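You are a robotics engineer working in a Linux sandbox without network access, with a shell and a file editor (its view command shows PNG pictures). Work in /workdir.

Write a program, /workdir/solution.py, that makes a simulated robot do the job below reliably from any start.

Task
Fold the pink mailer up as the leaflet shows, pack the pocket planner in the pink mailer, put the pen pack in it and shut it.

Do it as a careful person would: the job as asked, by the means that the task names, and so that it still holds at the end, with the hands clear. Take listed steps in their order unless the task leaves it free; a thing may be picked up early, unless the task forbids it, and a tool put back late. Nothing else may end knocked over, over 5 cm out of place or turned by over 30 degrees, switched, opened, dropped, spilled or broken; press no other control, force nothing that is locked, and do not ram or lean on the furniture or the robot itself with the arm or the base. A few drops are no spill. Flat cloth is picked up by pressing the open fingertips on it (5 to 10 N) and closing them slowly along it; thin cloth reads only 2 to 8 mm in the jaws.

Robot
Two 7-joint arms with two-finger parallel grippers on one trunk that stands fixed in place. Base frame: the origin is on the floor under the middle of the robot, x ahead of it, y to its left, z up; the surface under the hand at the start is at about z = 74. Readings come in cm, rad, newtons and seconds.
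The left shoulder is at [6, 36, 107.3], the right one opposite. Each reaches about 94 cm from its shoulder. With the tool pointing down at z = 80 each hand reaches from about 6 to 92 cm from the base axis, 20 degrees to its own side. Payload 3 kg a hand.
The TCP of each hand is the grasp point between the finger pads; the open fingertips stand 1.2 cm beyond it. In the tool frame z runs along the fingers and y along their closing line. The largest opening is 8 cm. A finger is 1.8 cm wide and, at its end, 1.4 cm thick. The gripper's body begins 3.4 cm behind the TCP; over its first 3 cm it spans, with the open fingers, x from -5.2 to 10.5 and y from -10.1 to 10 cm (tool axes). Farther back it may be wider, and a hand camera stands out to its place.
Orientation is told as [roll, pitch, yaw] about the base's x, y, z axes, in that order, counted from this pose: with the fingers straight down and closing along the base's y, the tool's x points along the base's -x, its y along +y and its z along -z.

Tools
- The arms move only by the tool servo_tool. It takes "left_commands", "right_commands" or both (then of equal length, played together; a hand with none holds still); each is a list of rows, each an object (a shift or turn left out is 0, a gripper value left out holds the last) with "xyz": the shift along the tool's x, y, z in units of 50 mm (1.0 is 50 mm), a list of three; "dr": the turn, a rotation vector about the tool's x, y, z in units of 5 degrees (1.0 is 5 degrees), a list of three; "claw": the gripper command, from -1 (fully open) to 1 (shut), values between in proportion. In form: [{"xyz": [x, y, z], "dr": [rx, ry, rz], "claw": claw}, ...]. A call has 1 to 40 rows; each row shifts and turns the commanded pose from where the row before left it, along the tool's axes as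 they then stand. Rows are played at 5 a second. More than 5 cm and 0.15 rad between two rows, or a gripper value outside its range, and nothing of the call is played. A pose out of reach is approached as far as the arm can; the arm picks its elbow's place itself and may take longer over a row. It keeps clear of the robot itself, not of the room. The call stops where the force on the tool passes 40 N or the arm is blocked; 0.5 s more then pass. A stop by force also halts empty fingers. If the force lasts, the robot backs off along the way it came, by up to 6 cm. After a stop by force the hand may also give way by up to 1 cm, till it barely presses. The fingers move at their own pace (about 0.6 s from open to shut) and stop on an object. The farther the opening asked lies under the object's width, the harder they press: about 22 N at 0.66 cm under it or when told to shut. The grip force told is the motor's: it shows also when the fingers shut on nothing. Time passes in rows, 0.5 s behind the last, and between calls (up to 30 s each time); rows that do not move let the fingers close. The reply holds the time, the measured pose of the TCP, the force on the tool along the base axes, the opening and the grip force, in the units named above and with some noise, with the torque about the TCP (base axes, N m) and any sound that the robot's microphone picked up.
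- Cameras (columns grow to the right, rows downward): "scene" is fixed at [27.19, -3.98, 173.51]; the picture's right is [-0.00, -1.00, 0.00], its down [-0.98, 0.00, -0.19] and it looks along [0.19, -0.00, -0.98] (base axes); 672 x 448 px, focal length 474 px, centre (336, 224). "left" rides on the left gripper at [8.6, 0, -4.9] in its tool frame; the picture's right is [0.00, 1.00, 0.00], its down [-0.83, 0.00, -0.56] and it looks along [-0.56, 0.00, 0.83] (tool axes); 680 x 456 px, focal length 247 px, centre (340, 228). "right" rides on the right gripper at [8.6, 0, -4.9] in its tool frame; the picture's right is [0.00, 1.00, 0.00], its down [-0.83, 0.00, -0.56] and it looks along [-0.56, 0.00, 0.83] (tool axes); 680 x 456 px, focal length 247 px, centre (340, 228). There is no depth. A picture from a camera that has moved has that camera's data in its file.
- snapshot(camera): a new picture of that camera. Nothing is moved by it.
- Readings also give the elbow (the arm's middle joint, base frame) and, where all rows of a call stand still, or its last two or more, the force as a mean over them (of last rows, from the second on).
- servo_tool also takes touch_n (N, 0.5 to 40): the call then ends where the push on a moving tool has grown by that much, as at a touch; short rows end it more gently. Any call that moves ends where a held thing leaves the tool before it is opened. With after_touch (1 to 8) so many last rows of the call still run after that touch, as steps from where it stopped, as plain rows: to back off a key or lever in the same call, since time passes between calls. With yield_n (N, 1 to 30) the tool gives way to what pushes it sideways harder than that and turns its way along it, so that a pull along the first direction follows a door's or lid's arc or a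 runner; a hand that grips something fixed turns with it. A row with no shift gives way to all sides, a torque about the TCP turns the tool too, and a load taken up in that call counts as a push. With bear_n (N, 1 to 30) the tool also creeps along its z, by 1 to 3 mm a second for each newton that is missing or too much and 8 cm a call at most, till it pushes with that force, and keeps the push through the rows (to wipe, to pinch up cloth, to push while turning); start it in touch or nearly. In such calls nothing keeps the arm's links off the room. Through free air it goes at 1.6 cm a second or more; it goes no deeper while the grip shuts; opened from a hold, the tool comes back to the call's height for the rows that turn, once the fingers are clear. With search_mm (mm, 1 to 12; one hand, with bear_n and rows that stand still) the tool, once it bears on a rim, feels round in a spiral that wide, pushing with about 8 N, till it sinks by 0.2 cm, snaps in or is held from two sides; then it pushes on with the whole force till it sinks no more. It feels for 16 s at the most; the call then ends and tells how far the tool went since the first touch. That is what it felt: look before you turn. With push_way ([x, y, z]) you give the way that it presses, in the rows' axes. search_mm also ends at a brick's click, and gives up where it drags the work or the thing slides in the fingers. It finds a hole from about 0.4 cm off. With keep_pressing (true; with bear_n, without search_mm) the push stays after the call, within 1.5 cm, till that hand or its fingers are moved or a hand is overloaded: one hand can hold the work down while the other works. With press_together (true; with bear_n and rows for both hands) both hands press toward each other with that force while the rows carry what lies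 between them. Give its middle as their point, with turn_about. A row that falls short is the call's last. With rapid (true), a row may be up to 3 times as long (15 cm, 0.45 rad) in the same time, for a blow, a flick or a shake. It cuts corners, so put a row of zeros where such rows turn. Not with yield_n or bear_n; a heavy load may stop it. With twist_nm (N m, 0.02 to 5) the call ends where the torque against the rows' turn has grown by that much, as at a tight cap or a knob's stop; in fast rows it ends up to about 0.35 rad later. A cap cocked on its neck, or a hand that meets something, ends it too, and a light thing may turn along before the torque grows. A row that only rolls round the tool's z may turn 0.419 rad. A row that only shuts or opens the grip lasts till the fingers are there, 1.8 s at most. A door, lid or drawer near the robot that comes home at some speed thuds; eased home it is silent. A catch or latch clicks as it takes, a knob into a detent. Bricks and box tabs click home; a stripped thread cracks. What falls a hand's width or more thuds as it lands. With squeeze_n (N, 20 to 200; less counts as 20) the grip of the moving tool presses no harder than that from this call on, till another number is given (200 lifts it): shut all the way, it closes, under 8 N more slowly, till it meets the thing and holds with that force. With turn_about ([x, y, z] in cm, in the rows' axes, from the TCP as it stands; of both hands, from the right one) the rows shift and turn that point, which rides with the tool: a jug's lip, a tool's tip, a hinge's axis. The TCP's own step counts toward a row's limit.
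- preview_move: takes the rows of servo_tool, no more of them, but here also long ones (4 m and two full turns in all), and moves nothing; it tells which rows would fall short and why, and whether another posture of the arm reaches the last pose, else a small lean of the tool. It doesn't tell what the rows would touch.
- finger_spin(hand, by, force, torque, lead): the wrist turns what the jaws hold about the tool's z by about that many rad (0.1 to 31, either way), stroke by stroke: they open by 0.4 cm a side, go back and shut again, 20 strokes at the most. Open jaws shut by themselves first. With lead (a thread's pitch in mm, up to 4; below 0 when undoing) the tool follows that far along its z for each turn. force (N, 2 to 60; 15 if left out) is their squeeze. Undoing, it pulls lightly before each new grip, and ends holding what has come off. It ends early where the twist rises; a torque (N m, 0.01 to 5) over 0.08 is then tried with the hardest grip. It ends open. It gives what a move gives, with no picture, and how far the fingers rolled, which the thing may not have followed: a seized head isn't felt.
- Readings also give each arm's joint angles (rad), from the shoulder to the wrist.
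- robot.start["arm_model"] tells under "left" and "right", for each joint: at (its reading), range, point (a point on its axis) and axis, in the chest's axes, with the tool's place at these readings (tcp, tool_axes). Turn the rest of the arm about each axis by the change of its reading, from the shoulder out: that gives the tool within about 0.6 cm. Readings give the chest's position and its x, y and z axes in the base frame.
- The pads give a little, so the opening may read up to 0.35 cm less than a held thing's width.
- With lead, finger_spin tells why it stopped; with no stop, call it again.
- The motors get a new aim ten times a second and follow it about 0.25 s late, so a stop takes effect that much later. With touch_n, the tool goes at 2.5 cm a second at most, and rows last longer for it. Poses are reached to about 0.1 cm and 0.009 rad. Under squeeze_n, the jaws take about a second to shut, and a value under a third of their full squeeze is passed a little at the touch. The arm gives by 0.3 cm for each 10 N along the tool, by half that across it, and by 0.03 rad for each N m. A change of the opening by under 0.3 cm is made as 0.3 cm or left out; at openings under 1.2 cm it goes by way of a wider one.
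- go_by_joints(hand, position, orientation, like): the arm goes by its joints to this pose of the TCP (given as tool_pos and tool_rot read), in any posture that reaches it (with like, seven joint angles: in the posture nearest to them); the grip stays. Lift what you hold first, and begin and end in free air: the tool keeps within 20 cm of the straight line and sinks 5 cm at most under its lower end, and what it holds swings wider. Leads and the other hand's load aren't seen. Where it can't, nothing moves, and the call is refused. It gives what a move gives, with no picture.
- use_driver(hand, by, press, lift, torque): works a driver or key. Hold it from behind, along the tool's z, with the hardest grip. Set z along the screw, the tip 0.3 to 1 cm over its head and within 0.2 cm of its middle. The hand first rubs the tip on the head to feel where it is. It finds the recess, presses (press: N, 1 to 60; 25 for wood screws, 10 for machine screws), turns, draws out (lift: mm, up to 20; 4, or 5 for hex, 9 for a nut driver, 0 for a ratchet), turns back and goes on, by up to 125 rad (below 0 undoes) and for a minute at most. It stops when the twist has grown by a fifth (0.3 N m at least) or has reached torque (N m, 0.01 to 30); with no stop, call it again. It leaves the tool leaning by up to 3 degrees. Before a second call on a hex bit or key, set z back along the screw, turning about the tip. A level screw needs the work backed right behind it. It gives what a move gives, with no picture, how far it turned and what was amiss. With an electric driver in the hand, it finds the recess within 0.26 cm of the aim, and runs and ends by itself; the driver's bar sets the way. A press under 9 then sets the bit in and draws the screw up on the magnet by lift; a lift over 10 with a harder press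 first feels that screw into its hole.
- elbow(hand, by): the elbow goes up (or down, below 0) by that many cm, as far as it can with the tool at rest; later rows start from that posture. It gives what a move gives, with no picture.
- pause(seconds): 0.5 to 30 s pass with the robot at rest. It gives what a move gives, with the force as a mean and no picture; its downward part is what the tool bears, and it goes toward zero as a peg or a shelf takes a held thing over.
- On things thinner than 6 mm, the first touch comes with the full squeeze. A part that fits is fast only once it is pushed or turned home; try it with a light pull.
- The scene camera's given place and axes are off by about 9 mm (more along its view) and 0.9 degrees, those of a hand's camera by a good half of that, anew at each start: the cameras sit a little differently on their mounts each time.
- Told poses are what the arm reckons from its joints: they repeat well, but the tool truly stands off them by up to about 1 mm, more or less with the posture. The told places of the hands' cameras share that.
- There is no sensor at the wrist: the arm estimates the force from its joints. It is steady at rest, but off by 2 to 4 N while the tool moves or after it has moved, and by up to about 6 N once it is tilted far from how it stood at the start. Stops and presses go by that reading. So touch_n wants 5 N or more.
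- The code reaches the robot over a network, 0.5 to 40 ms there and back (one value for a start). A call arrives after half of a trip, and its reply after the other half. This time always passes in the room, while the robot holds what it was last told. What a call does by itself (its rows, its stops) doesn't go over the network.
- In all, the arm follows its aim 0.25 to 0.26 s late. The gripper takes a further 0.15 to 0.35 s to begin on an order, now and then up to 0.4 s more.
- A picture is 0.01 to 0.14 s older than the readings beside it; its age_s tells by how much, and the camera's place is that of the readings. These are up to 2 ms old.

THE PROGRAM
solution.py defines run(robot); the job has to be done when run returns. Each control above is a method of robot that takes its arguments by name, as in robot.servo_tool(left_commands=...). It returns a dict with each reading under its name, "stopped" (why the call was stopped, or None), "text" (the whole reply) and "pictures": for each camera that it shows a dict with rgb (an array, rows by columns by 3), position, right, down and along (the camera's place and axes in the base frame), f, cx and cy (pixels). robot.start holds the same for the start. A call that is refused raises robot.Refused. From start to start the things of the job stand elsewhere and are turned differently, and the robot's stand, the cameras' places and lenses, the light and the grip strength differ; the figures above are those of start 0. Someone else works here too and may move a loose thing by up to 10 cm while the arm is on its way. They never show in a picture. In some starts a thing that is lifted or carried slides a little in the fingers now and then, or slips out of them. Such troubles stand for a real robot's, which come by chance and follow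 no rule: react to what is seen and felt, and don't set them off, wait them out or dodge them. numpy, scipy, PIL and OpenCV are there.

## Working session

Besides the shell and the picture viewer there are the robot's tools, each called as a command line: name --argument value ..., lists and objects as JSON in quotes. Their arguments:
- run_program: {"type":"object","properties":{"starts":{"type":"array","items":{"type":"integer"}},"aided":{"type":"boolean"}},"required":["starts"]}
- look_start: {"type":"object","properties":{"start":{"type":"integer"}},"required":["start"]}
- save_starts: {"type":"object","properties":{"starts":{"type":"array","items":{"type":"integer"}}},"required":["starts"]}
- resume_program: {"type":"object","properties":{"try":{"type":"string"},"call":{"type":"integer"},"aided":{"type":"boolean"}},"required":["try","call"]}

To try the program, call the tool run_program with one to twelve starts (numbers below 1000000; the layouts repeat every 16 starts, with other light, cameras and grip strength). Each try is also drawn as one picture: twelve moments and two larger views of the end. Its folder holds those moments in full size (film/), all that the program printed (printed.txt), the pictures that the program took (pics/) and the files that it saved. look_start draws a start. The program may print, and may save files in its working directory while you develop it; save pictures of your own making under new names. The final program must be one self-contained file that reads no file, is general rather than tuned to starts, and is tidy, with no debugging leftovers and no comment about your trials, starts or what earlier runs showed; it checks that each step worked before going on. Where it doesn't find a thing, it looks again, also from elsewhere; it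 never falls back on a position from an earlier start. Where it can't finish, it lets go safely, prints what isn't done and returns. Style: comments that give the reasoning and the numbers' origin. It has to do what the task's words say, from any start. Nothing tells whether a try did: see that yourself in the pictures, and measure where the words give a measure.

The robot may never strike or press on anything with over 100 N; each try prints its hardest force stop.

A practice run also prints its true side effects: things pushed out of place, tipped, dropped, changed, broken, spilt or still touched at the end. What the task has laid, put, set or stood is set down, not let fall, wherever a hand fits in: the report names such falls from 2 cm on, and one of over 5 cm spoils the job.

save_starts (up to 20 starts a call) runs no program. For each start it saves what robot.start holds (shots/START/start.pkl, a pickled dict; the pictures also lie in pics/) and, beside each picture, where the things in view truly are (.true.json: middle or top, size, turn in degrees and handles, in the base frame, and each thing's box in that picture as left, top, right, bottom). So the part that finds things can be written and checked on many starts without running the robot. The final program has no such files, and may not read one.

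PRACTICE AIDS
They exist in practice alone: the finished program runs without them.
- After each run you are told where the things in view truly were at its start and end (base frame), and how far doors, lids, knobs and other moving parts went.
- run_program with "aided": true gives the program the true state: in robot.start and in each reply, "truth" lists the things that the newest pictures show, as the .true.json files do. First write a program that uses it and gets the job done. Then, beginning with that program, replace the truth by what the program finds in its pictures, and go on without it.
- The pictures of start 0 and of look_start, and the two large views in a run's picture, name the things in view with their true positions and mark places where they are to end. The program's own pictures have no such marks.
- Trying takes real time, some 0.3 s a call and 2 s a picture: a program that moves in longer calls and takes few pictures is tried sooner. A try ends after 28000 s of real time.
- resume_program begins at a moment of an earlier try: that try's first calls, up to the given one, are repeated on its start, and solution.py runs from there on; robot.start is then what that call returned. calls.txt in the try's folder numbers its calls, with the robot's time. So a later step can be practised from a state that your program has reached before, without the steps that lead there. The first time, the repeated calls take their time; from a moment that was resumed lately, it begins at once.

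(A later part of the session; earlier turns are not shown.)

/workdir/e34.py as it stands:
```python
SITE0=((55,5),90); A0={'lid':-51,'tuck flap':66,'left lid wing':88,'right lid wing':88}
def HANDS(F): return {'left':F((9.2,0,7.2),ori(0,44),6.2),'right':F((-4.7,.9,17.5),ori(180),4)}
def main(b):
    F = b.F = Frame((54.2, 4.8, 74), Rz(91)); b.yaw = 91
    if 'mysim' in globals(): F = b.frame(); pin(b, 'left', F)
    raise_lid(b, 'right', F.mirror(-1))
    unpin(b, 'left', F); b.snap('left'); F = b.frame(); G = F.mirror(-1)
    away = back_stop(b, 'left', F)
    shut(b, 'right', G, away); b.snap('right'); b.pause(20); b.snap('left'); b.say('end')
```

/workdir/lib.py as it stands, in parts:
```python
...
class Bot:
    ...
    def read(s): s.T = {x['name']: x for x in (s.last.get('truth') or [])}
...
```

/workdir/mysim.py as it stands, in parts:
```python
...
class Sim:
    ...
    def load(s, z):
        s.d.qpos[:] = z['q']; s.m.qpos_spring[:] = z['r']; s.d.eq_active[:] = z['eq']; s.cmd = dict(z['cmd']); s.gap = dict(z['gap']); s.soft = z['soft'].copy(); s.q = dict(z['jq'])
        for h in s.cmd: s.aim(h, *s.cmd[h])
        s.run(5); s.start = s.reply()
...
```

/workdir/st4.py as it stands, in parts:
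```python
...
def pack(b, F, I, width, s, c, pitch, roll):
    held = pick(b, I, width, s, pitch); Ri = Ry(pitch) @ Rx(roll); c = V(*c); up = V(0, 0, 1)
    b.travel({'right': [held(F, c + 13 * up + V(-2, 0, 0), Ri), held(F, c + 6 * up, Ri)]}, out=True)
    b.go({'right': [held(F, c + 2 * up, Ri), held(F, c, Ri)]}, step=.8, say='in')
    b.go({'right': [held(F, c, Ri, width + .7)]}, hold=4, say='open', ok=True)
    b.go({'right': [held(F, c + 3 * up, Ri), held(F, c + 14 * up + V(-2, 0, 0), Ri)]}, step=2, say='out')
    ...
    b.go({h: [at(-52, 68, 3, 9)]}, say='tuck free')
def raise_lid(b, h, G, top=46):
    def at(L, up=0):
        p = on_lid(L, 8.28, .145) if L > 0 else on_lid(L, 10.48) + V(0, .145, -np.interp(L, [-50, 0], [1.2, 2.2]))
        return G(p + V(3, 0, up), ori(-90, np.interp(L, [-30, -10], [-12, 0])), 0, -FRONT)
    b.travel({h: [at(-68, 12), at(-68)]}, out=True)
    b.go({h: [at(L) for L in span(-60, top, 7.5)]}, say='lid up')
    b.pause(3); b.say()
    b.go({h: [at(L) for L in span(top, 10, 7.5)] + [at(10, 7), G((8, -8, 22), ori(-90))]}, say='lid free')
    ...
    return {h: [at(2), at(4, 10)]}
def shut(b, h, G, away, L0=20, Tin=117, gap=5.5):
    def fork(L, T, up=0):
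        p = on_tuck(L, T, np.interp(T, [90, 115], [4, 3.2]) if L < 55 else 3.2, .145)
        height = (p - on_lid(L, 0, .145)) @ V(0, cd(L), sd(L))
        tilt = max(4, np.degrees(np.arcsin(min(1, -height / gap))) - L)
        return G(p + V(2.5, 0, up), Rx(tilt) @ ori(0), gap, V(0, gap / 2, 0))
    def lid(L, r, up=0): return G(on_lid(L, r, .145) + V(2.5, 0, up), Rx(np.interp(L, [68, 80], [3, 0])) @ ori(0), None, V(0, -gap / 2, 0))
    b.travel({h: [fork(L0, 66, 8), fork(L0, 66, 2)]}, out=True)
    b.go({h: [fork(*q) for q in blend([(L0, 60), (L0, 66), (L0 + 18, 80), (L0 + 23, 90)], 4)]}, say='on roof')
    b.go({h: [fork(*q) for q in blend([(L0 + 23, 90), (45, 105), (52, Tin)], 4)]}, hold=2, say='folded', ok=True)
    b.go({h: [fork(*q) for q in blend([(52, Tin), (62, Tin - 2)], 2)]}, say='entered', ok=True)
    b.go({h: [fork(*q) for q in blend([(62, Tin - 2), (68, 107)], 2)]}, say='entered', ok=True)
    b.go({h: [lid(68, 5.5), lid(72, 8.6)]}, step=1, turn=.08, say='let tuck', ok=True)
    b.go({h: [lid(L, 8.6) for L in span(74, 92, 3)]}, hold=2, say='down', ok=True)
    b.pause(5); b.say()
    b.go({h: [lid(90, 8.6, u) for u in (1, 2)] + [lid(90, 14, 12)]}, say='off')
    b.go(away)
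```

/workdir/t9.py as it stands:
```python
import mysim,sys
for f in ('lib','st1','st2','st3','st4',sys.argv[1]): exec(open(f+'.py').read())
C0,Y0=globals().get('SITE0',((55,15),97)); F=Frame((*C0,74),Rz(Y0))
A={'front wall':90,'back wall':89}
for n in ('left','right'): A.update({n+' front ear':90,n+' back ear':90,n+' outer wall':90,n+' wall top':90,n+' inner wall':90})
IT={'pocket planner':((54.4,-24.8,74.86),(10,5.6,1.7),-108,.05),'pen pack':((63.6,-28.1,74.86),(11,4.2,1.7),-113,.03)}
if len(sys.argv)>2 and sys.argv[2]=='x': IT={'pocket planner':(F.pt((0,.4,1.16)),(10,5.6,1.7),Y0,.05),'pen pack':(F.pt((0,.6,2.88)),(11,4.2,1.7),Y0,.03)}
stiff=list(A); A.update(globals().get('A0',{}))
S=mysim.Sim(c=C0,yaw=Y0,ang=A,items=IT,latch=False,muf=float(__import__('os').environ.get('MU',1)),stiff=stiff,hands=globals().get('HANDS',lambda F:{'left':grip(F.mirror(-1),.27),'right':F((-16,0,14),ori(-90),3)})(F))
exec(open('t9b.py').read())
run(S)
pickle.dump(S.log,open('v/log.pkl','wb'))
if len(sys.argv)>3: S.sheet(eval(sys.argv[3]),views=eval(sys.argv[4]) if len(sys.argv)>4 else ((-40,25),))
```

```bash
cd /workdir && sed -i 's/def raise_lid(b, h, G, top=46)/def raise_lid(b, h, G, top=62)/' st4.py && sed -i "s/shut(b, 'right', G, away);/shut(b, 'right', G, away, b.ang()['L']);/" e34.py && python - <<'E'
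s=open('/workdir/st4.py').read()
i=s.index('def shut')
s=s[:i]+s[i:].replace(", ok=True","").replace("(L0 + 18, 80), (L0 + 23, 90)","(L0 + 14, 80), (L0 + 18, 90)").replace("[(L0 + 23, 90), (45, 105)","[(L0 + 18, 90), (45, 105)")
open('/workdir/st4.py','w').write(s)
E
MU=.8 python t9.py e34 x 2>&1 | cut -c1-160 | tail -14;  cat lib.py st1.py st2.py st3.py st4.py e34.py > solution.py
```

```text
  NOTE 20  WARN {hands 1.7}
on roof #20 L[2.6 6.3 4.6] F[0 1 0] g8.00 R[-2.5 -2.7 9.8] F[-0 -2 2] g5.53 M[0.0 -0.0 0.1] -0 t0 L=56 T=84 lW=88 rW=88
  NOTE 21  WARN {hands 1.5}
folded #21 L[2.6 6.3 4.6] F[0 3 1] g8.00 R[-2.5 -1.0 9.7] F[0 -4 2] g5.55 M[0.0 0.0 0.1] -0 t0 L=52 T=113 lW=88 rW=88
  NOTE 22  WARN {hands 1.4}
entered #22 L[2.6 6.4 4.6] F[0 5 1] g8.00 R[-2.5 -1.5 8.3] F[0 -5 8] g5.58 M[0.0 0.0 0.1] -0 t0 L=63 T=109 lW=88 rW=88
  NOTE 23  WARN {hands 1.3}
entered #23 L[2.6 6.3 4.6] F[0 3 1] g8.00 R[-2.5 -2.1 7.3] F[0 -3 8] g5.66 M[0.0 0.0 0.1] -0 t0 L=75 T=101 lW=88 rW=88
  NOTE 24  WARN {hands 1.3}
let tuck #24 L[2.6 6.3 4.5] F[-0 0 0] g8.00 R[-2.5 -5.5 8.7] F[0 -0 0] g5.50 M[0.0 -0.1 0.1] -0 t0 L=74 T=100 lW=88 rW=88
down #25 L[2.6 6.3 4.5] F[0 -0 -0] g8.00 R[-2.5 -6.0 5.9] F[-0 -0 1] g5.50 M[0.0 -0.0 0.1] -0 t0 L=92 T=87 lW=88 rW=88
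 #26 L[2.6 6.3 4.5] F[0 -0 -0] g8.00 R[-2.5 -6.0 5.9] F[-0 -0 1] g5.50 M[0.0 -0.1 0.1] -0 t0 L=92 T=87 lW=88 rW=88
off #27 L[2.6 6.3 4.5] F[0 0 -0] g8.00 R[-2.5 -11.3 18.2] F[-0 -0 0] g5.50 M[0.0 -0.1 0.1] -0 t0 L=92 T=88 lW=88 rW=88
end #31 L[2.6 10.3 14.5] F[0 0 0] g8.00 R[-2.5 -11.3 18.2] F[0 -0 0] g5.50 M[0.0 -0.2 0.1] -0 t0 L=91 T=88 lW=88 rW=88
```

resume_program --try "074_start1" --call 235 --aided true

```text
start 1: the program ran to its end; ended at 615 s after 26 calls; force stops 0; side effects: none; picture: runs/077_start1/film.png
truly, at the start (base frame, cm): pink mailer middle [54.0, 7.7, 74.1], turned 6.0 degrees; pocket planner middle [54.4, -24.8, 75.2], turned -108.0 degrees; pink mailer inside top [54.0, 8.1, 74.3], turned 6.0 degrees; pen pack middle [63.6, -28.1, 75.2], turned -113.0 degrees; pink mailer back wall middle [53.1, 16.1, 74.1], turned to -0.0 degrees (shut 90.0, open 0.0); pink mailer lid middle [52.2, 24.2, 74.1], turned to -0.0 degrees (shut 90.0, open 0.0); pink mailer left back ear middle [42.3, 14.7, 74.1], turned to 0.0 degrees (shut 90.0, open 0.0); pink mailer right back ear middle [63.9, 17.1, 74.1], turned to 0.0 degrees (shut 90.0, open 0.0); pink mailer left lid wing middle [42.4, 23.2, 74.1], turned to 0.0 degrees (shut 90.0, open 0.0); pink mailer right lid wing middle [62.0, 25.3, 74.1], turned to 0.0 degrees (shut 90.0, open 0.0); pink mailer left outer wall middle [42.3, 6.4, 74.1], turned to -0.0 degrees (shut 90.0, open 0.0); pink mailer tuck flap middle [51.3, 32.0, 74.1], turned to -0.0 degrees (shut 90.0, open 0.0); pink mailer right outer wall middle [65.8, 9.1, 74.1], turned to -0.0 degrees (shut 90.0, open 0.0); pink mailer left wall top middle [39.0, 6.1, 74.1], turned to 0.0 degrees (shut 90.0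, open 0.0); pink mailer front wall middle [54.9, -0.5, 74.1], turned to 0.0 degrees (shut 90.0, open 0.0); pink mailer right wall top middle [69.0, 9.4, 74.1], turned to 0.0 degrees (shut 90.0, open 0.0)
truly, at the end (base frame, cm): pink mailer middle [54.7, 4.5, 74.1], turned 92.0 degrees; pink mailer back wall middle [49.3, 4.3, 77.1], turned to 91.2 degrees (shut 90.0, open 0.0); pink mailer lid middle [54.6, 4.5, 79.9], turned to 90.1 degrees (shut 90.0, open 0.0); pink mailer right wall top middle [54.3, 13.0, 80.1], turned to 89.9 degrees (shut 90.0, open 0.0); pink mailer right lid wing middle [54.3, 12.2, 77.8], turned to 88.9 degrees (shut 90.0, open 0.0); pink mailer tuck flap middle [59.8, 4.7, 77.2], turned to 89.5 degrees (shut 90.0, open 0.0); pink mailer front wall middle [60.1, 4.7, 77.1], turned to 89.2 degrees (shut 90.0, open 0.0); pink mailer right inner wall middle [54.3, 12.6, 77.2], turned to 89.4 degrees (shut 90.0, open 0.0); pink mailer right outer wall middle [54.3, 13.3, 77.1], turned to 89.5 degrees (shut 90.0, open 0.0); pink mailer left wall top middle [55.0, -4.0, 80.1], turned to 87.6 degrees (shut 90.0, open 0.0); pink mailer left front ear middle [58.1, -3.9, 77.0], turned to 89.5 degrees (shut 90.0, open 0.0); pink mailer left lid wing middle [54.9, -3.2, 77.8], turned to 88.9 degrees (shut 90.0, open 0.0); pink mailer left inner wall middle [55.0, -3.6, 77.2], turned to 91.7 degrees (shut 90.0, open 0.0); pink mailer left outer wall middle [55.0, -4.3, 77.1], turned to 89.5 degrees (shut 90.0, open 0.0); order tray middle [58.9, -26.4, 74.5], turned -110.0 degrees; mailer leaflet middle [100.5, 5.9, 87.3], turned -91.0 degrees
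truly, parts that move: pink mailer back wall turns from 90 (shut) to 0 (open) degrees: -0 at the start, -0 to 91.3 on the way, 91.2 at the end; pink mailer lid turns from 90 (shut) to 0 (open) degrees: -0 at the start, -51.2 to 90.1 on the way, 90.1 at the end; pink mailer left back ear turns from 90 (shut) to 0 (open) degrees: 0 at the start, 0 to 0 on the way, 0 at the end; pink mailer right back ear turns from 90 (shut) to 0 (open) degrees: 0 at the start, 0 to 90 on the way, 89.5 at the end; pink mailer left lid wing turns from 90 (shut) to 0 (open) degrees: 0 at the start, 0 to 88.9 on the way, 88.9 at the end; pink mailer right lid wing turns from 90 (shut) to 0 (open) degrees: 0 at the start, 0 to 88.9 on the way, 88.9 at the end; pink mailer left outer wall turns from 90 (shut) to 0 (open) degrees: -0 at the start, -0 to 89.5 on the way, 89.5 at the end; pink mailer tuck flap turns from 90 (shut) to 0 (open) degrees: -0 at the start, -0 to 114.3 on the way, 89.5 at the end
lid up #4 L[9.1 -0.2 5.8] F[3 1 14] g6.15 R[-3.0 -0.9 10.1] F[0 2 1] g0.00 M[-0.2 -0.1 0.1] 0 t0 L=60 T=66 lW=88 rW=89
 #5 L[9.1 -0.2 5.8] F[3 1 13] g6.15 R[-3.0 -0.9 10.1] F[-0 1 1] g0.00 M[-0.2 -0.1 0.1] 0 t0 L=59 T=66 lW=88 rW=89
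lid free #6 L[9.0 -0.2 5.8] F[3 1 13] g6.15 R[-8.0 -8.0 22.0] F[1 2 -1] g0.00 M[-0.2 -0.1 0.1] 0 t0 L=22 T=66 lW=88 rW=87
backed #11 L[2.6 6.3 4.5] F[1 -2 -1] g7.96 R[-7.7 -7.9 22.0] F[0 0 -0] g0.00 M[0.0 0.0 0.1] -0 t0 L=22 T=66 lW=88 rW=87
on roof #15 L[2.6 6.3 4.6] F[0 -2 -1] g7.96 R[-2.5 -1.7 12.2] F[-0 -0 0] g5.54 M[0.0 0.0 0.1] -0 t0 L=40 T=88 lW=88 rW=87
folded #16 L[2.6 6.3 4.6] F[0 -0 -1] g7.96 R[-2.5 -0.9 9.6] F[-1 -1 2] g5.59 M[0.0 0.1 0.1] -0 t0 L=48 T=114 lW=88 rW=88
entered #17 L[2.6 6.3 4.6] F[1 -1 -0] g7.96 R[-2.5 -1.5 8.2] F[-1 -2 5] g5.48 M[0.0 0.1 0.1] -0 t0 L=60 T=114 lW=88 rW=88
entered #18 L[2.6 6.3 4.6] F[1 -1 -0] g7.96 R[-2.5 -2.0 7.3] F[-1 -0 7] g5.56 M[0.0 0.1 0.1] -0 t0 L=72 T=108 lW=88 rW=88
let tuck #19 L[2.6 6.3 4.6] F[1 -2 -0] g7.96 R[-2.4 -5.4 8.8] F[1 1 -1] g5.42 M[-0.0 -0.3 0.1] 1 t0 L=70 T=104 lW=88 rW=88
down #20 L[2.6 6.3 4.6] F[1 -2 -0] g7.96 R[-2.5 -5.9 6.0] F[1 1 2] g5.42 M[-0.0 -0.4 0.1] 1 t0 L=90 T=90 lW=89 rW=89
 #21 L[2.6 6.3 4.6] F[1 -2 -0] g7.96 R[-2.5 -5.9 6.0] F[1 1 1] g5.42 M[-0.0 -0.4 0.1] 1 t0 L=90 T=90 lW=89 rW=89
off #22 L[2.6 6.3 4.6] F[1 -2 -0] g7.96 R[-2.5 -11.3 18.2] F[0 1 -2] g5.42 M[-0.0 -0.4 0.1] 1 t0 L=90 T=90 lW=89 rW=89
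end #26 L[2.6 10.3 14.6] F[-2 -1 -2] g7.96 R[-2.5 -11.3 18.2] F[0 1 -2] g5.42 M[-0.0 -0.4 0.1] 1 t0 L=90 T=90 lW=89 rW=89
```

```bash
cd /workdir && cat > tile.py <<'E'
import cv2,glob,numpy as np,sys
def tile(fs,name='/workdir/v/a.png',cols=2,s=1):
    im=[cv2.imread(x) if isinstance(x,str) else x for x in fs]
    im=[cv2.resize(i,(int(680*s),int(456*s)),interpolation=cv2.INTER_AREA) for i in im]; im+=[im[0]*0]*(-len(im)%cols)
    cv2.imwrite(name,np.vstack([np.hstack(im[i:i+cols]) for i in range(0,len(im),cols)]))
if __name__=='__main__':
    d=sorted(glob.glob('/workdir/runs/%s*'%sys.argv[1]))[-1]; f=sorted(glob.glob(d+'/pics/*.png'),key=lambda x:int(x.split('/')[-1].split('_')[0]))
    f=eval(sys.argv[2]); print([x.split('/')[-1] for x in f]); tile(f,cols=int(sys.argv[3]) if len(sys.argv)>3 else 2,s=float(sys.argv[4]) if len(sys.argv)>4 else 1)
E
python tile.py 077 "f[-3:]+['/workdir/start0/pics/000_scene.png']"
```

```text
['295_left.png', '312_right.png', '315_left.png', '000_scene.png']
```

View /workdir/v/a.png

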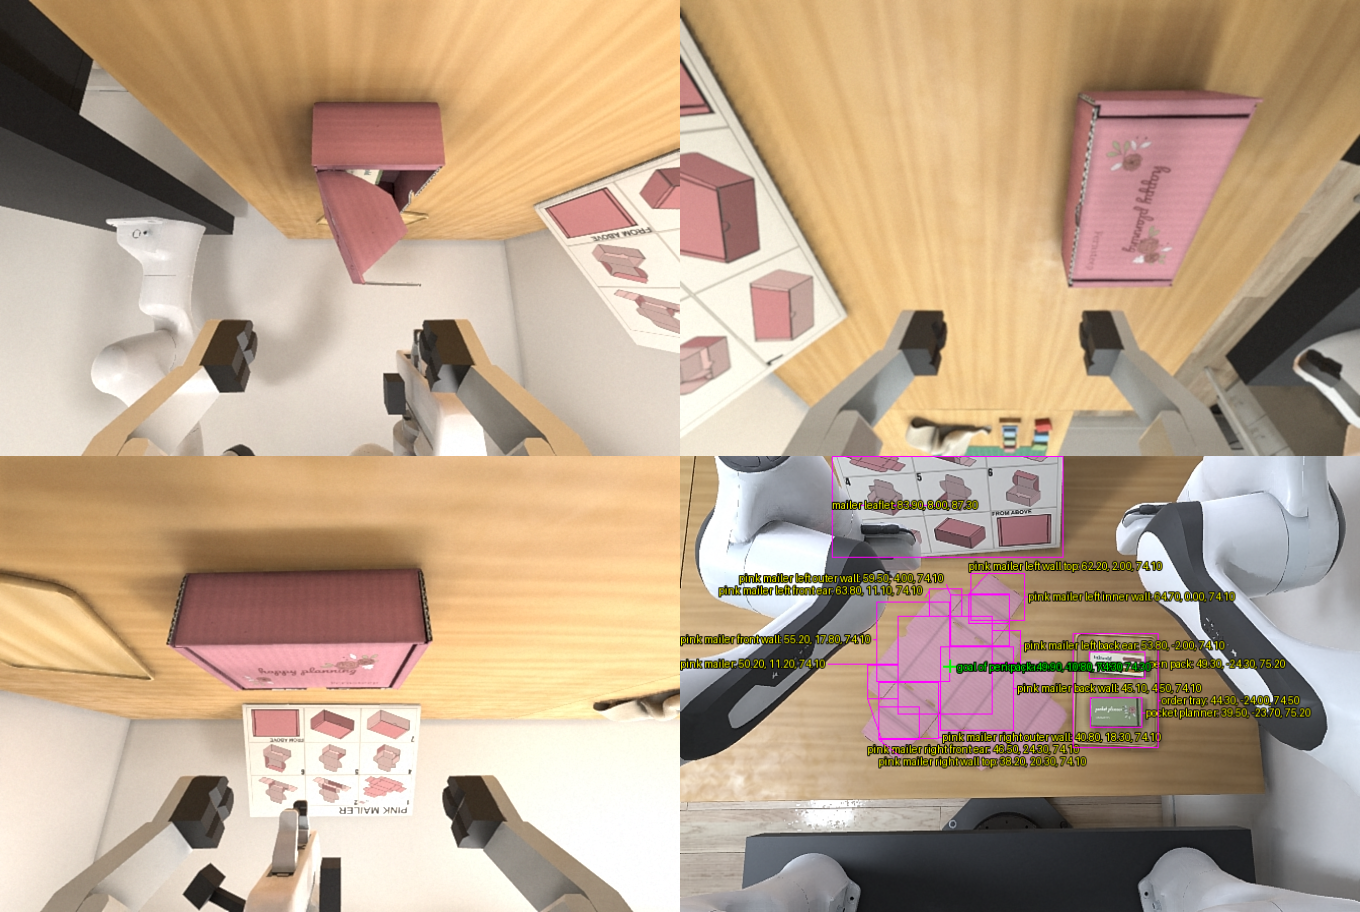

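```bash
cd /workdir && ls shots/0 shots/0/pics; python - <<'E'
import json,glob,cv2,numpy as np
from tile import tile
for i in range(16):
    T={}
    for f in glob.glob(f'shots/{i}/pics/*.true.json')+glob.glob(f'shots/{i}/*.true.json'):
        j=json.load(open(f))
        for t in (j if isinstance(j,list) else j.get('things',j)): T[t['name']]=t
    print(i,*['%s %s %.0f'%(n[:9],[round(x,1) for x in T[n]['centre'][:2]],T[n]['yaw']) for n in ('pink mailer','order tray','pocket planner','pen pack','mailer leaflet') if n in T],[ (n,[round(x) for x in T[n]['centre']]) for n in T if not any(k in n for k in ('pink','order tray','planner','pen pack','leaflet'))])
print(T['mailer leaflet'],T['order tray'],T['pen pack'])
tile([glob.glob(f'shots/{i}/pics/*scene.png')[0] for i in range(16)],cols=4,s=.66)
E
```

```text
shots/0:
pics
start.pkl

shots/0/pics:
000_left.json
000_left.png
000_left.true.json
000_right.json
000_right.png
000_right.true.json
000_scene.json
000_scene.png
000_scene.true.json
0 pink mail [50.2, 11.2] 143 order tra [44.3, -24.0] -93 pocket pl [39.5, -23.7] -91 pen pack [49.3, -24.3] -96 mailer le [83.9, 8.0] -87 []
1 pink mail [54.0, 7.7] 6 pocket pl [54.4, -24.8] -108 pen pack [63.6, -28.1] -113 []
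2 pink mail [44.0, 10.1] -131 order tra [50.2, -25.6] -122 pocket pl [46.1, -23.1] -120 pen pack [54.4, -28.3] -125 []
3 pink mail [60.9, 18.0] 40 order tra [60.4, -26.4] -78 pocket pl [55.7, -27.4] -76 pen pack [65.3, -25.4] -81 []
4 pink mail [53.8, 14.5] -131 order tra [49.6, -31.6] -101 pocket pl [44.9, -30.8] -99 pen pack [54.5, -32.6] -104 []
5 pink mail [49.0, 5.9] 23 order tra [54.6, -25.0] -83 pocket pl [49.8, -25.6] -81 pen pack [59.5, -24.3] -86 mailer le [99.5, 10.8] -86 []
6 pink mail [53.4, 13.2] -13 order tra [49.3, -28.9] -101 pocket pl [44.6, -28.0] -99 pen pack [54.2, -29.9] -104 []
7 pink mail [56.9, 20.5] 123 order tra [60.6, -20.5] -99 pocket pl [55.8, -19.8] -97 pen pack [65.5, -21.3] -102 []
8 pink mail [53.4, 9.1] -74 order tra [55.1, -33.3] -88 pocket pl [50.3, -33.4] -86 pen pack [60.1, -33.1] -91 []
9 pink mail [53.9, 13.7] -27 order tra [63.0, -20.7] -113 pocket pl [58.6, -18.9] -111 pen pack [67.6, -22.6] -116 []
10 pink mail [65.7, 7.9] -154 order tra [66.3, -32.3] -63 pocket pl [62.0, -34.5] -61 pen pack [70.8, -30.0] -66 []
11 pink mail [50.1, 11.0] 23 order tra [45.9, -31.1] -108 pocket pl [41.3, -29.7] -106 pen pack [50.7, -32.7] -111 mailer le [86.1, -5.7] -87 []
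12 pink mail [60.4, 10.0] -47 order tra [58.1, -22.4] -124 pocket pl [54.1, -19.7] -122 pen pack [62.2, -25.2] -127 []
13 pink mail [60.6, 17.1] -110 order tra [60.6, -28.2] -73 pocket pl [56.0, -29.6] -71 pen pack [65.3, -26.7] -76 []
14 pink mail [43.6, 11.6] 36 order tra [48.4, -26.4] -76 pocket pl [43.8, -27.5] -74 pen pack [53.3, -25.2] -79 []
15 pink mail [57.6, -7.0] 64 order tra [63.5, -37.8] -68 pocket pl [59.1, -39.6] -66 pen pack [68.1, -35.9] -71 []Traceback (most recent call last):
  File "<stdin>", line 9, in <module>
KeyError: 'mailer leaflet'
```

View /workdir/v/a.png

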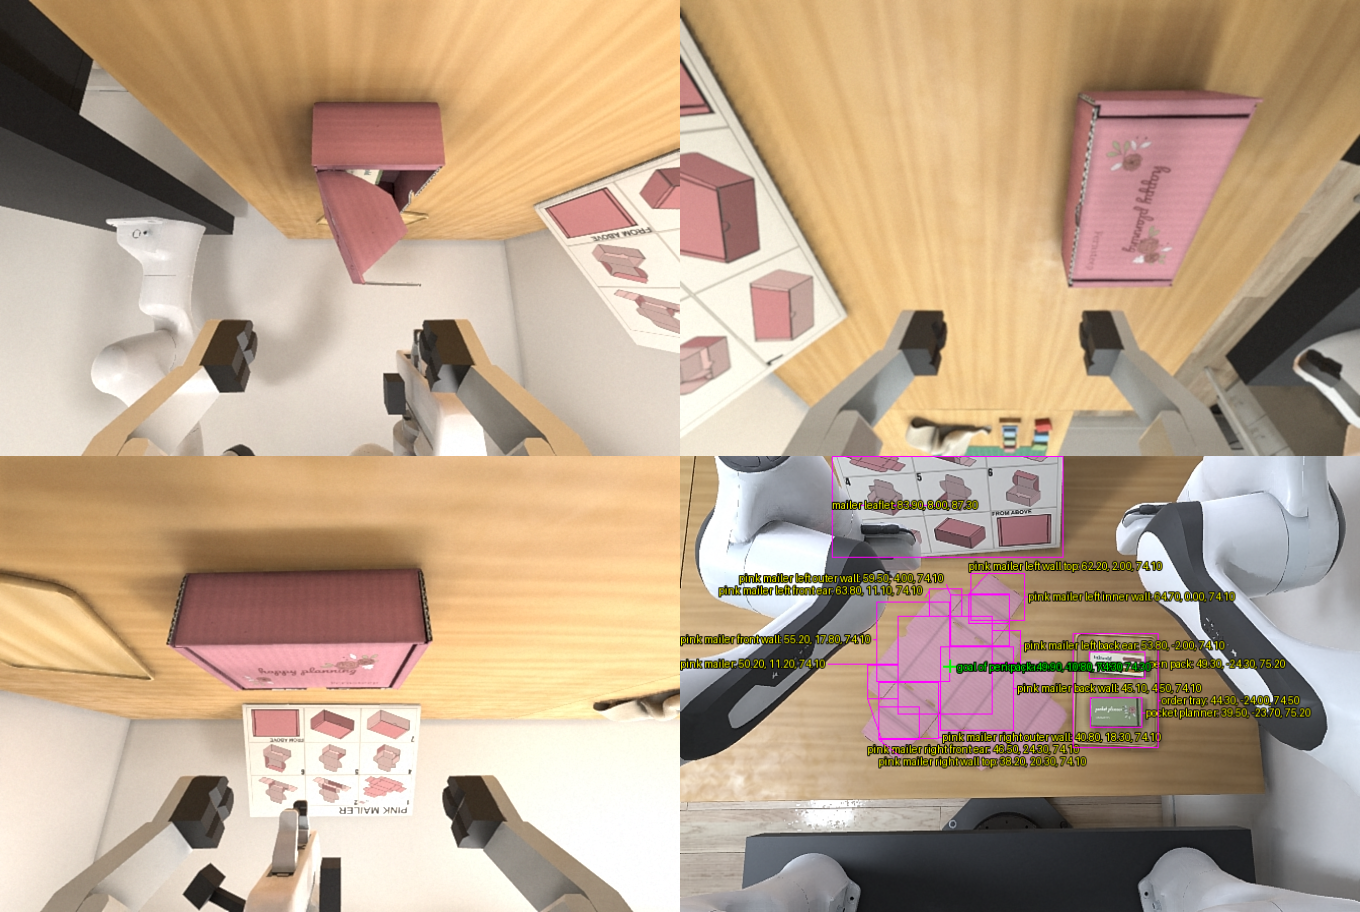

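```bash
cd /workdir && python - <<'E'
import json,glob,cv2,numpy as np
from tile import tile
tile([glob.glob(f'shots/{i}/pics/*scene.png')[0] for i in range(16)],cols=4,s=.68)
print([t for t in json.load(open('shots/0/pics/000_scene.true.json')) if 'pink' not in t['name']])
E
```

```text
Traceback (most recent call last):
  File "<stdin>", line 4, in <module>
TypeError: string indices must be integers, not 'str'
```

View /workdir/v/a.png

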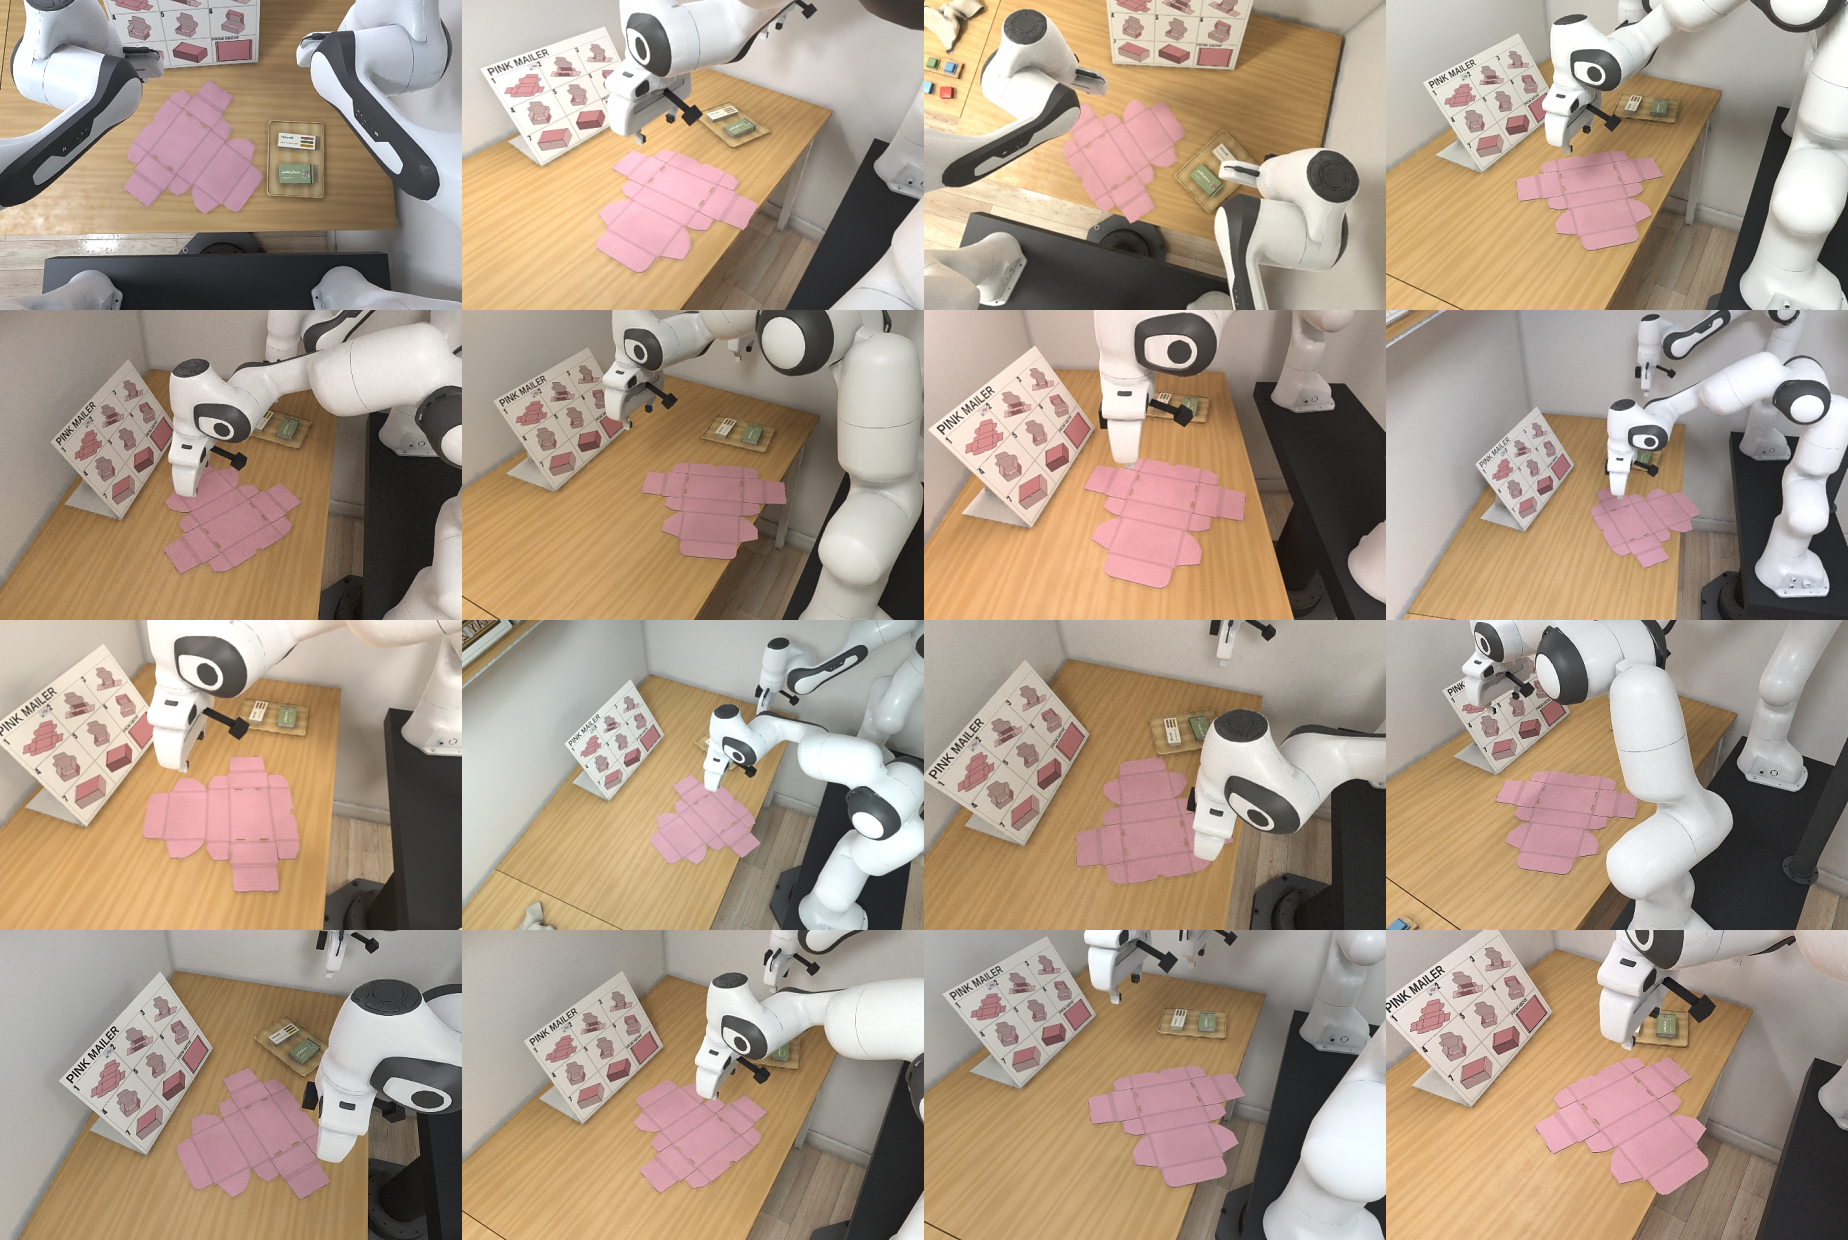

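```bash
cd /workdir && cat > vis.py <<'E'
def colours(rgb):
    """Log ratios red/green and blue/green, which shading leaves nearly alone, and the brightness."""
    c = np.log(cv2.GaussianBlur(rgb.astype(np.float32), (0, 0), .7) + 6)
    return c[..., 0] - c[..., 1], c[..., 2] - c[..., 1], c[..., 1]
E
python - <<'E'
import pickle,glob,json
exec(open('lib.py').read()); exec(open('vis.py').read())
print(json.load(open('shots/0/pics/000_scene.true.json')).keys())
ims=[]
for i in range(16):
    s=pickle.load(open(f'shots/{i}/start.pkl','rb'))
    out=[]
    for c in ('left','right'):
        p=s['pictures'][c]; u,v,l=colours(p['rgb'])
        wood=(v<-.25)&(u>.1); pink=(u>.2)&(v>-.1); grey=(abs(u)<.15)&(abs(v)<.2)&(l>5)
        out+=['%s f%.0f w(%.2f %.2f) p(%.2f %.2f) g(%.2f %.2f)'%(c[0],p['f'],*[np.median(x[m]) for m in (wood,pink,grey) for x in (u,v)])]
        H_=np.histogram2d(v.ravel(),u.ravel(),bins=(150,120),range=((-1,.5),(-.4,.8)))[0]
        if c=='left': ims.append(cv2.resize(np.clip(np.log1p(H_)*35,0,255).astype(np.uint8),None,fx=1.5,fy=1.5,interpolation=0))
    T=json.load(open(f'shots/{i}/pics/000_scene.true.json'))
    print(i,*out,s['left_tool_pos'],s['right_tool_pos'],s['chest position'])
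cv2.imwrite('v/a.png',np.vstack([np.hstack(ims[:8]),np.hstack(ims[8:])]))
print([k for k in s['pictures']['left']])
E
```

```text
dict_keys(['time_s', 'things'])
0 l f247 w(0.22 -0.34) p(0.30 0.08) g(0.04 -0.03) r f247 w(0.20 -0.32) p(0.25 0.10) g(0.00 0.00) [57.36, 19.28, 104.86] [57.82, -27.45, 107.91] [0.0, -0.01, 107.3]
1 l f247 w(0.23 -0.38) p(0.31 0.03) g(0.07 -0.08) r f247 w(0.20 -0.38) p(0.27 0.04) g(0.03 -0.06) [52.72, 17.01, 99.93] [51.32, -30.79, 107.25] [-0.01, 0.0, 107.29]
2 l f247 w(0.20 -0.40) p(0.28 0.01) g(0.04 -0.09) r f247 w(0.26 -0.43) p(0.31 -0.00) g(0.07 -0.09) [58.95, 19.74, 100.38] [46.41, -29.69, 107.43] [-0.0, 0.02, 107.3]
3 l f247 w(0.17 -0.35) p(0.25 0.06) g(0.01 -0.05) r f247 w(0.19 -0.37) p(0.27 0.04) g(0.02 -0.05) [56.66, 30.94, 97.64] [64.46, -20.23, 97.43] [0.01, -0.01, 107.3]
4 l f247 w(0.21 -0.35) p(0.29 0.06) g(0.04 -0.05) r f247 w(0.19 -0.33) p(0.24 0.09) g(0.01 -0.01) [60.33, 24.38, 103.14] [48.91, -21.06, 97.94] [0.01, -0.02, 107.29]
5 l f247 w(0.22 -0.41) p(0.30 0.00) g(0.05 -0.10) r f247 w(0.25 -0.41) p(0.32 0.00) g(0.07 -0.09) [64.78, 19.65, 101.4] [59.28, -34.2, 100.08] [0.0, -0.01, 107.28]
6 l f247 w(0.23 -0.34) p(0.30 0.06) g(0.06 -0.05) r f247 w(0.20 -0.33) p(0.25 0.08) g(0.03 -0.02) [59.92, 25.95, 99.83] [49.89, -24.23, 100.04] [0.0, 0.01, 107.31]
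7 l f247 w(0.20 -0.33) p(0.28 0.08) g(0.03 -0.03) r f247 w(0.24 -0.36) p(0.30 0.06) g(0.07 -0.04) [57.95, 31.34, 100.82] [55.84, -24.37, 106.93] [-0.01, 0.0, 107.28]
8 l f247 w(0.23 -0.41) p(0.31 0.01) g(0.05 -0.10) r f247 w(0.22 -0.39) p(0.28 0.03) g(0.04 -0.06) [64.14, 17.8, 101.32] [60.33, -31.71, 101.42] [0.0, 0.01, 107.29]
9 l f247 w(0.17 -0.33) p(0.24 0.09) g(0.00 -0.02) r f247 w(0.17 -0.35) p(0.23 0.06) g(-0.00 -0.04) [49.79, 19.94, 107.75] [47.0, -20.74, 104.06] [-0.01, 0.02, 107.28]
10 l f247 w(0.23 -0.38) p(0.31 0.04) g(0.07 -0.08) r f247 w(0.24 -0.39) p(0.30 0.04) g(0.04 -0.05) [52.49, 10.66, 97.56] [58.47, -36.99, 104.28] [-0.0, 0.0, 107.31]
11 l f247 w(0.22 -0.37) p(0.30 0.03) g(0.05 -0.06) r f247 w(0.19 -0.36) p(0.26 0.05) g(0.03 -0.05) [67.59, 13.12, 102.96] [50.15, -29.6, 100.1] [-0.02, -0.01, 107.29]
12 l f247 w(0.20 -0.33) p(0.27 0.09) g(0.03 -0.02) r f247 w(0.16 -0.32) p(0.22 0.10) g(-0.02 0.01) [50.35, 22.36, 103.59] [52.64, -32.0, 100.44] [-0.0, -0.01, 107.31]
13 l f247 w(0.27 -0.37) p(0.34 0.05) g(0.09 -0.06) r f247 w(0.26 -0.38) p(0.32 0.04) g(0.08 -0.06) [55.82, 18.55, 102.78] [59.32, -26.06, 104.49] [0.01, 0.01, 107.29]
14 l f247 w(0.24 -0.37) p(0.31 0.04) g(0.06 -0.07) r f247 w(0.23 -0.34) p(0.27 0.07) g(0.06 -0.03) [51.86, 15.44, 107.26] [47.83, -22.48, 99.45] [-0.0, 0.0, 107.29]
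15 l f247 w(0.18 -0.33) p(0.26 0.07) g(0.02 -0.03) r f247 w(0.20 -0.37) p(0.26 0.03) g(0.04 -0.07) [48.52, 1.35, 108.09] [42.96, -42.19, 101.99] [0.0, -0.01, 107.3]
['position', 'right', 'down', 'along', 'f', 'cx', 'cy', 'age_s', 'rgb']
```

View /workdir/v/a.png

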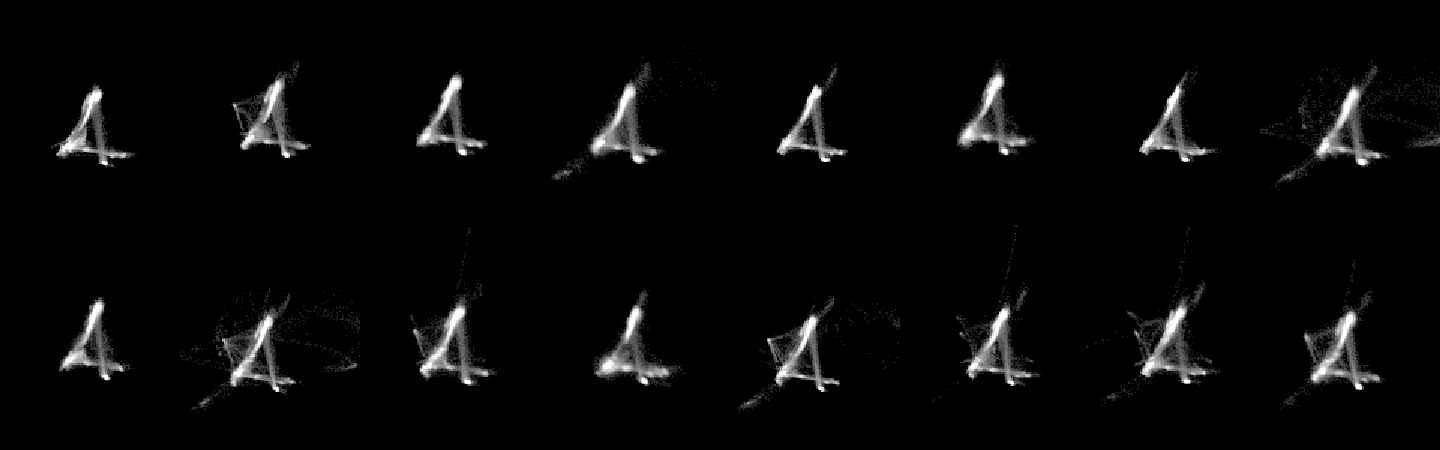

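```bash
cd /workdir && cat > c1.py <<'E'
import pickle,glob,json
from tile import tile
exec(open('lib.py').read()); exec(open('vis.py').read())
fs=['runs/074_start1/pics/277_right.png','runs/074_start1/pics/302_right.png','runs/077_start1/pics/295_left.png','shots/12/pics/000_right.png','shots/13/pics/000_left.png','shots/9/pics/000_left.png']
ims=[]
for f in fs:
    bgr=cv2.imread(f); u,v,l=colours(bgr[...,::-1]); w=(v<-.25)&(u>.1); u-=np.median(u[w])-.21; v-=np.median(v[w])+.36
    pink=(u>.16)&(v+.3*(u-.25)>-.155); wood=~pink&(u>.1)&(v<-.22); green=(u<-.04)&(v<-.1)
    m=np.zeros_like(bgr); m[pink]=(200,120,255); m[wood]=(0,110,150); m[green]=(0,255,0)
    ims+=[bgr,m]
tile(ims,cols=4,s=.68)
E
python c1.py
```

```text
(no output)
```

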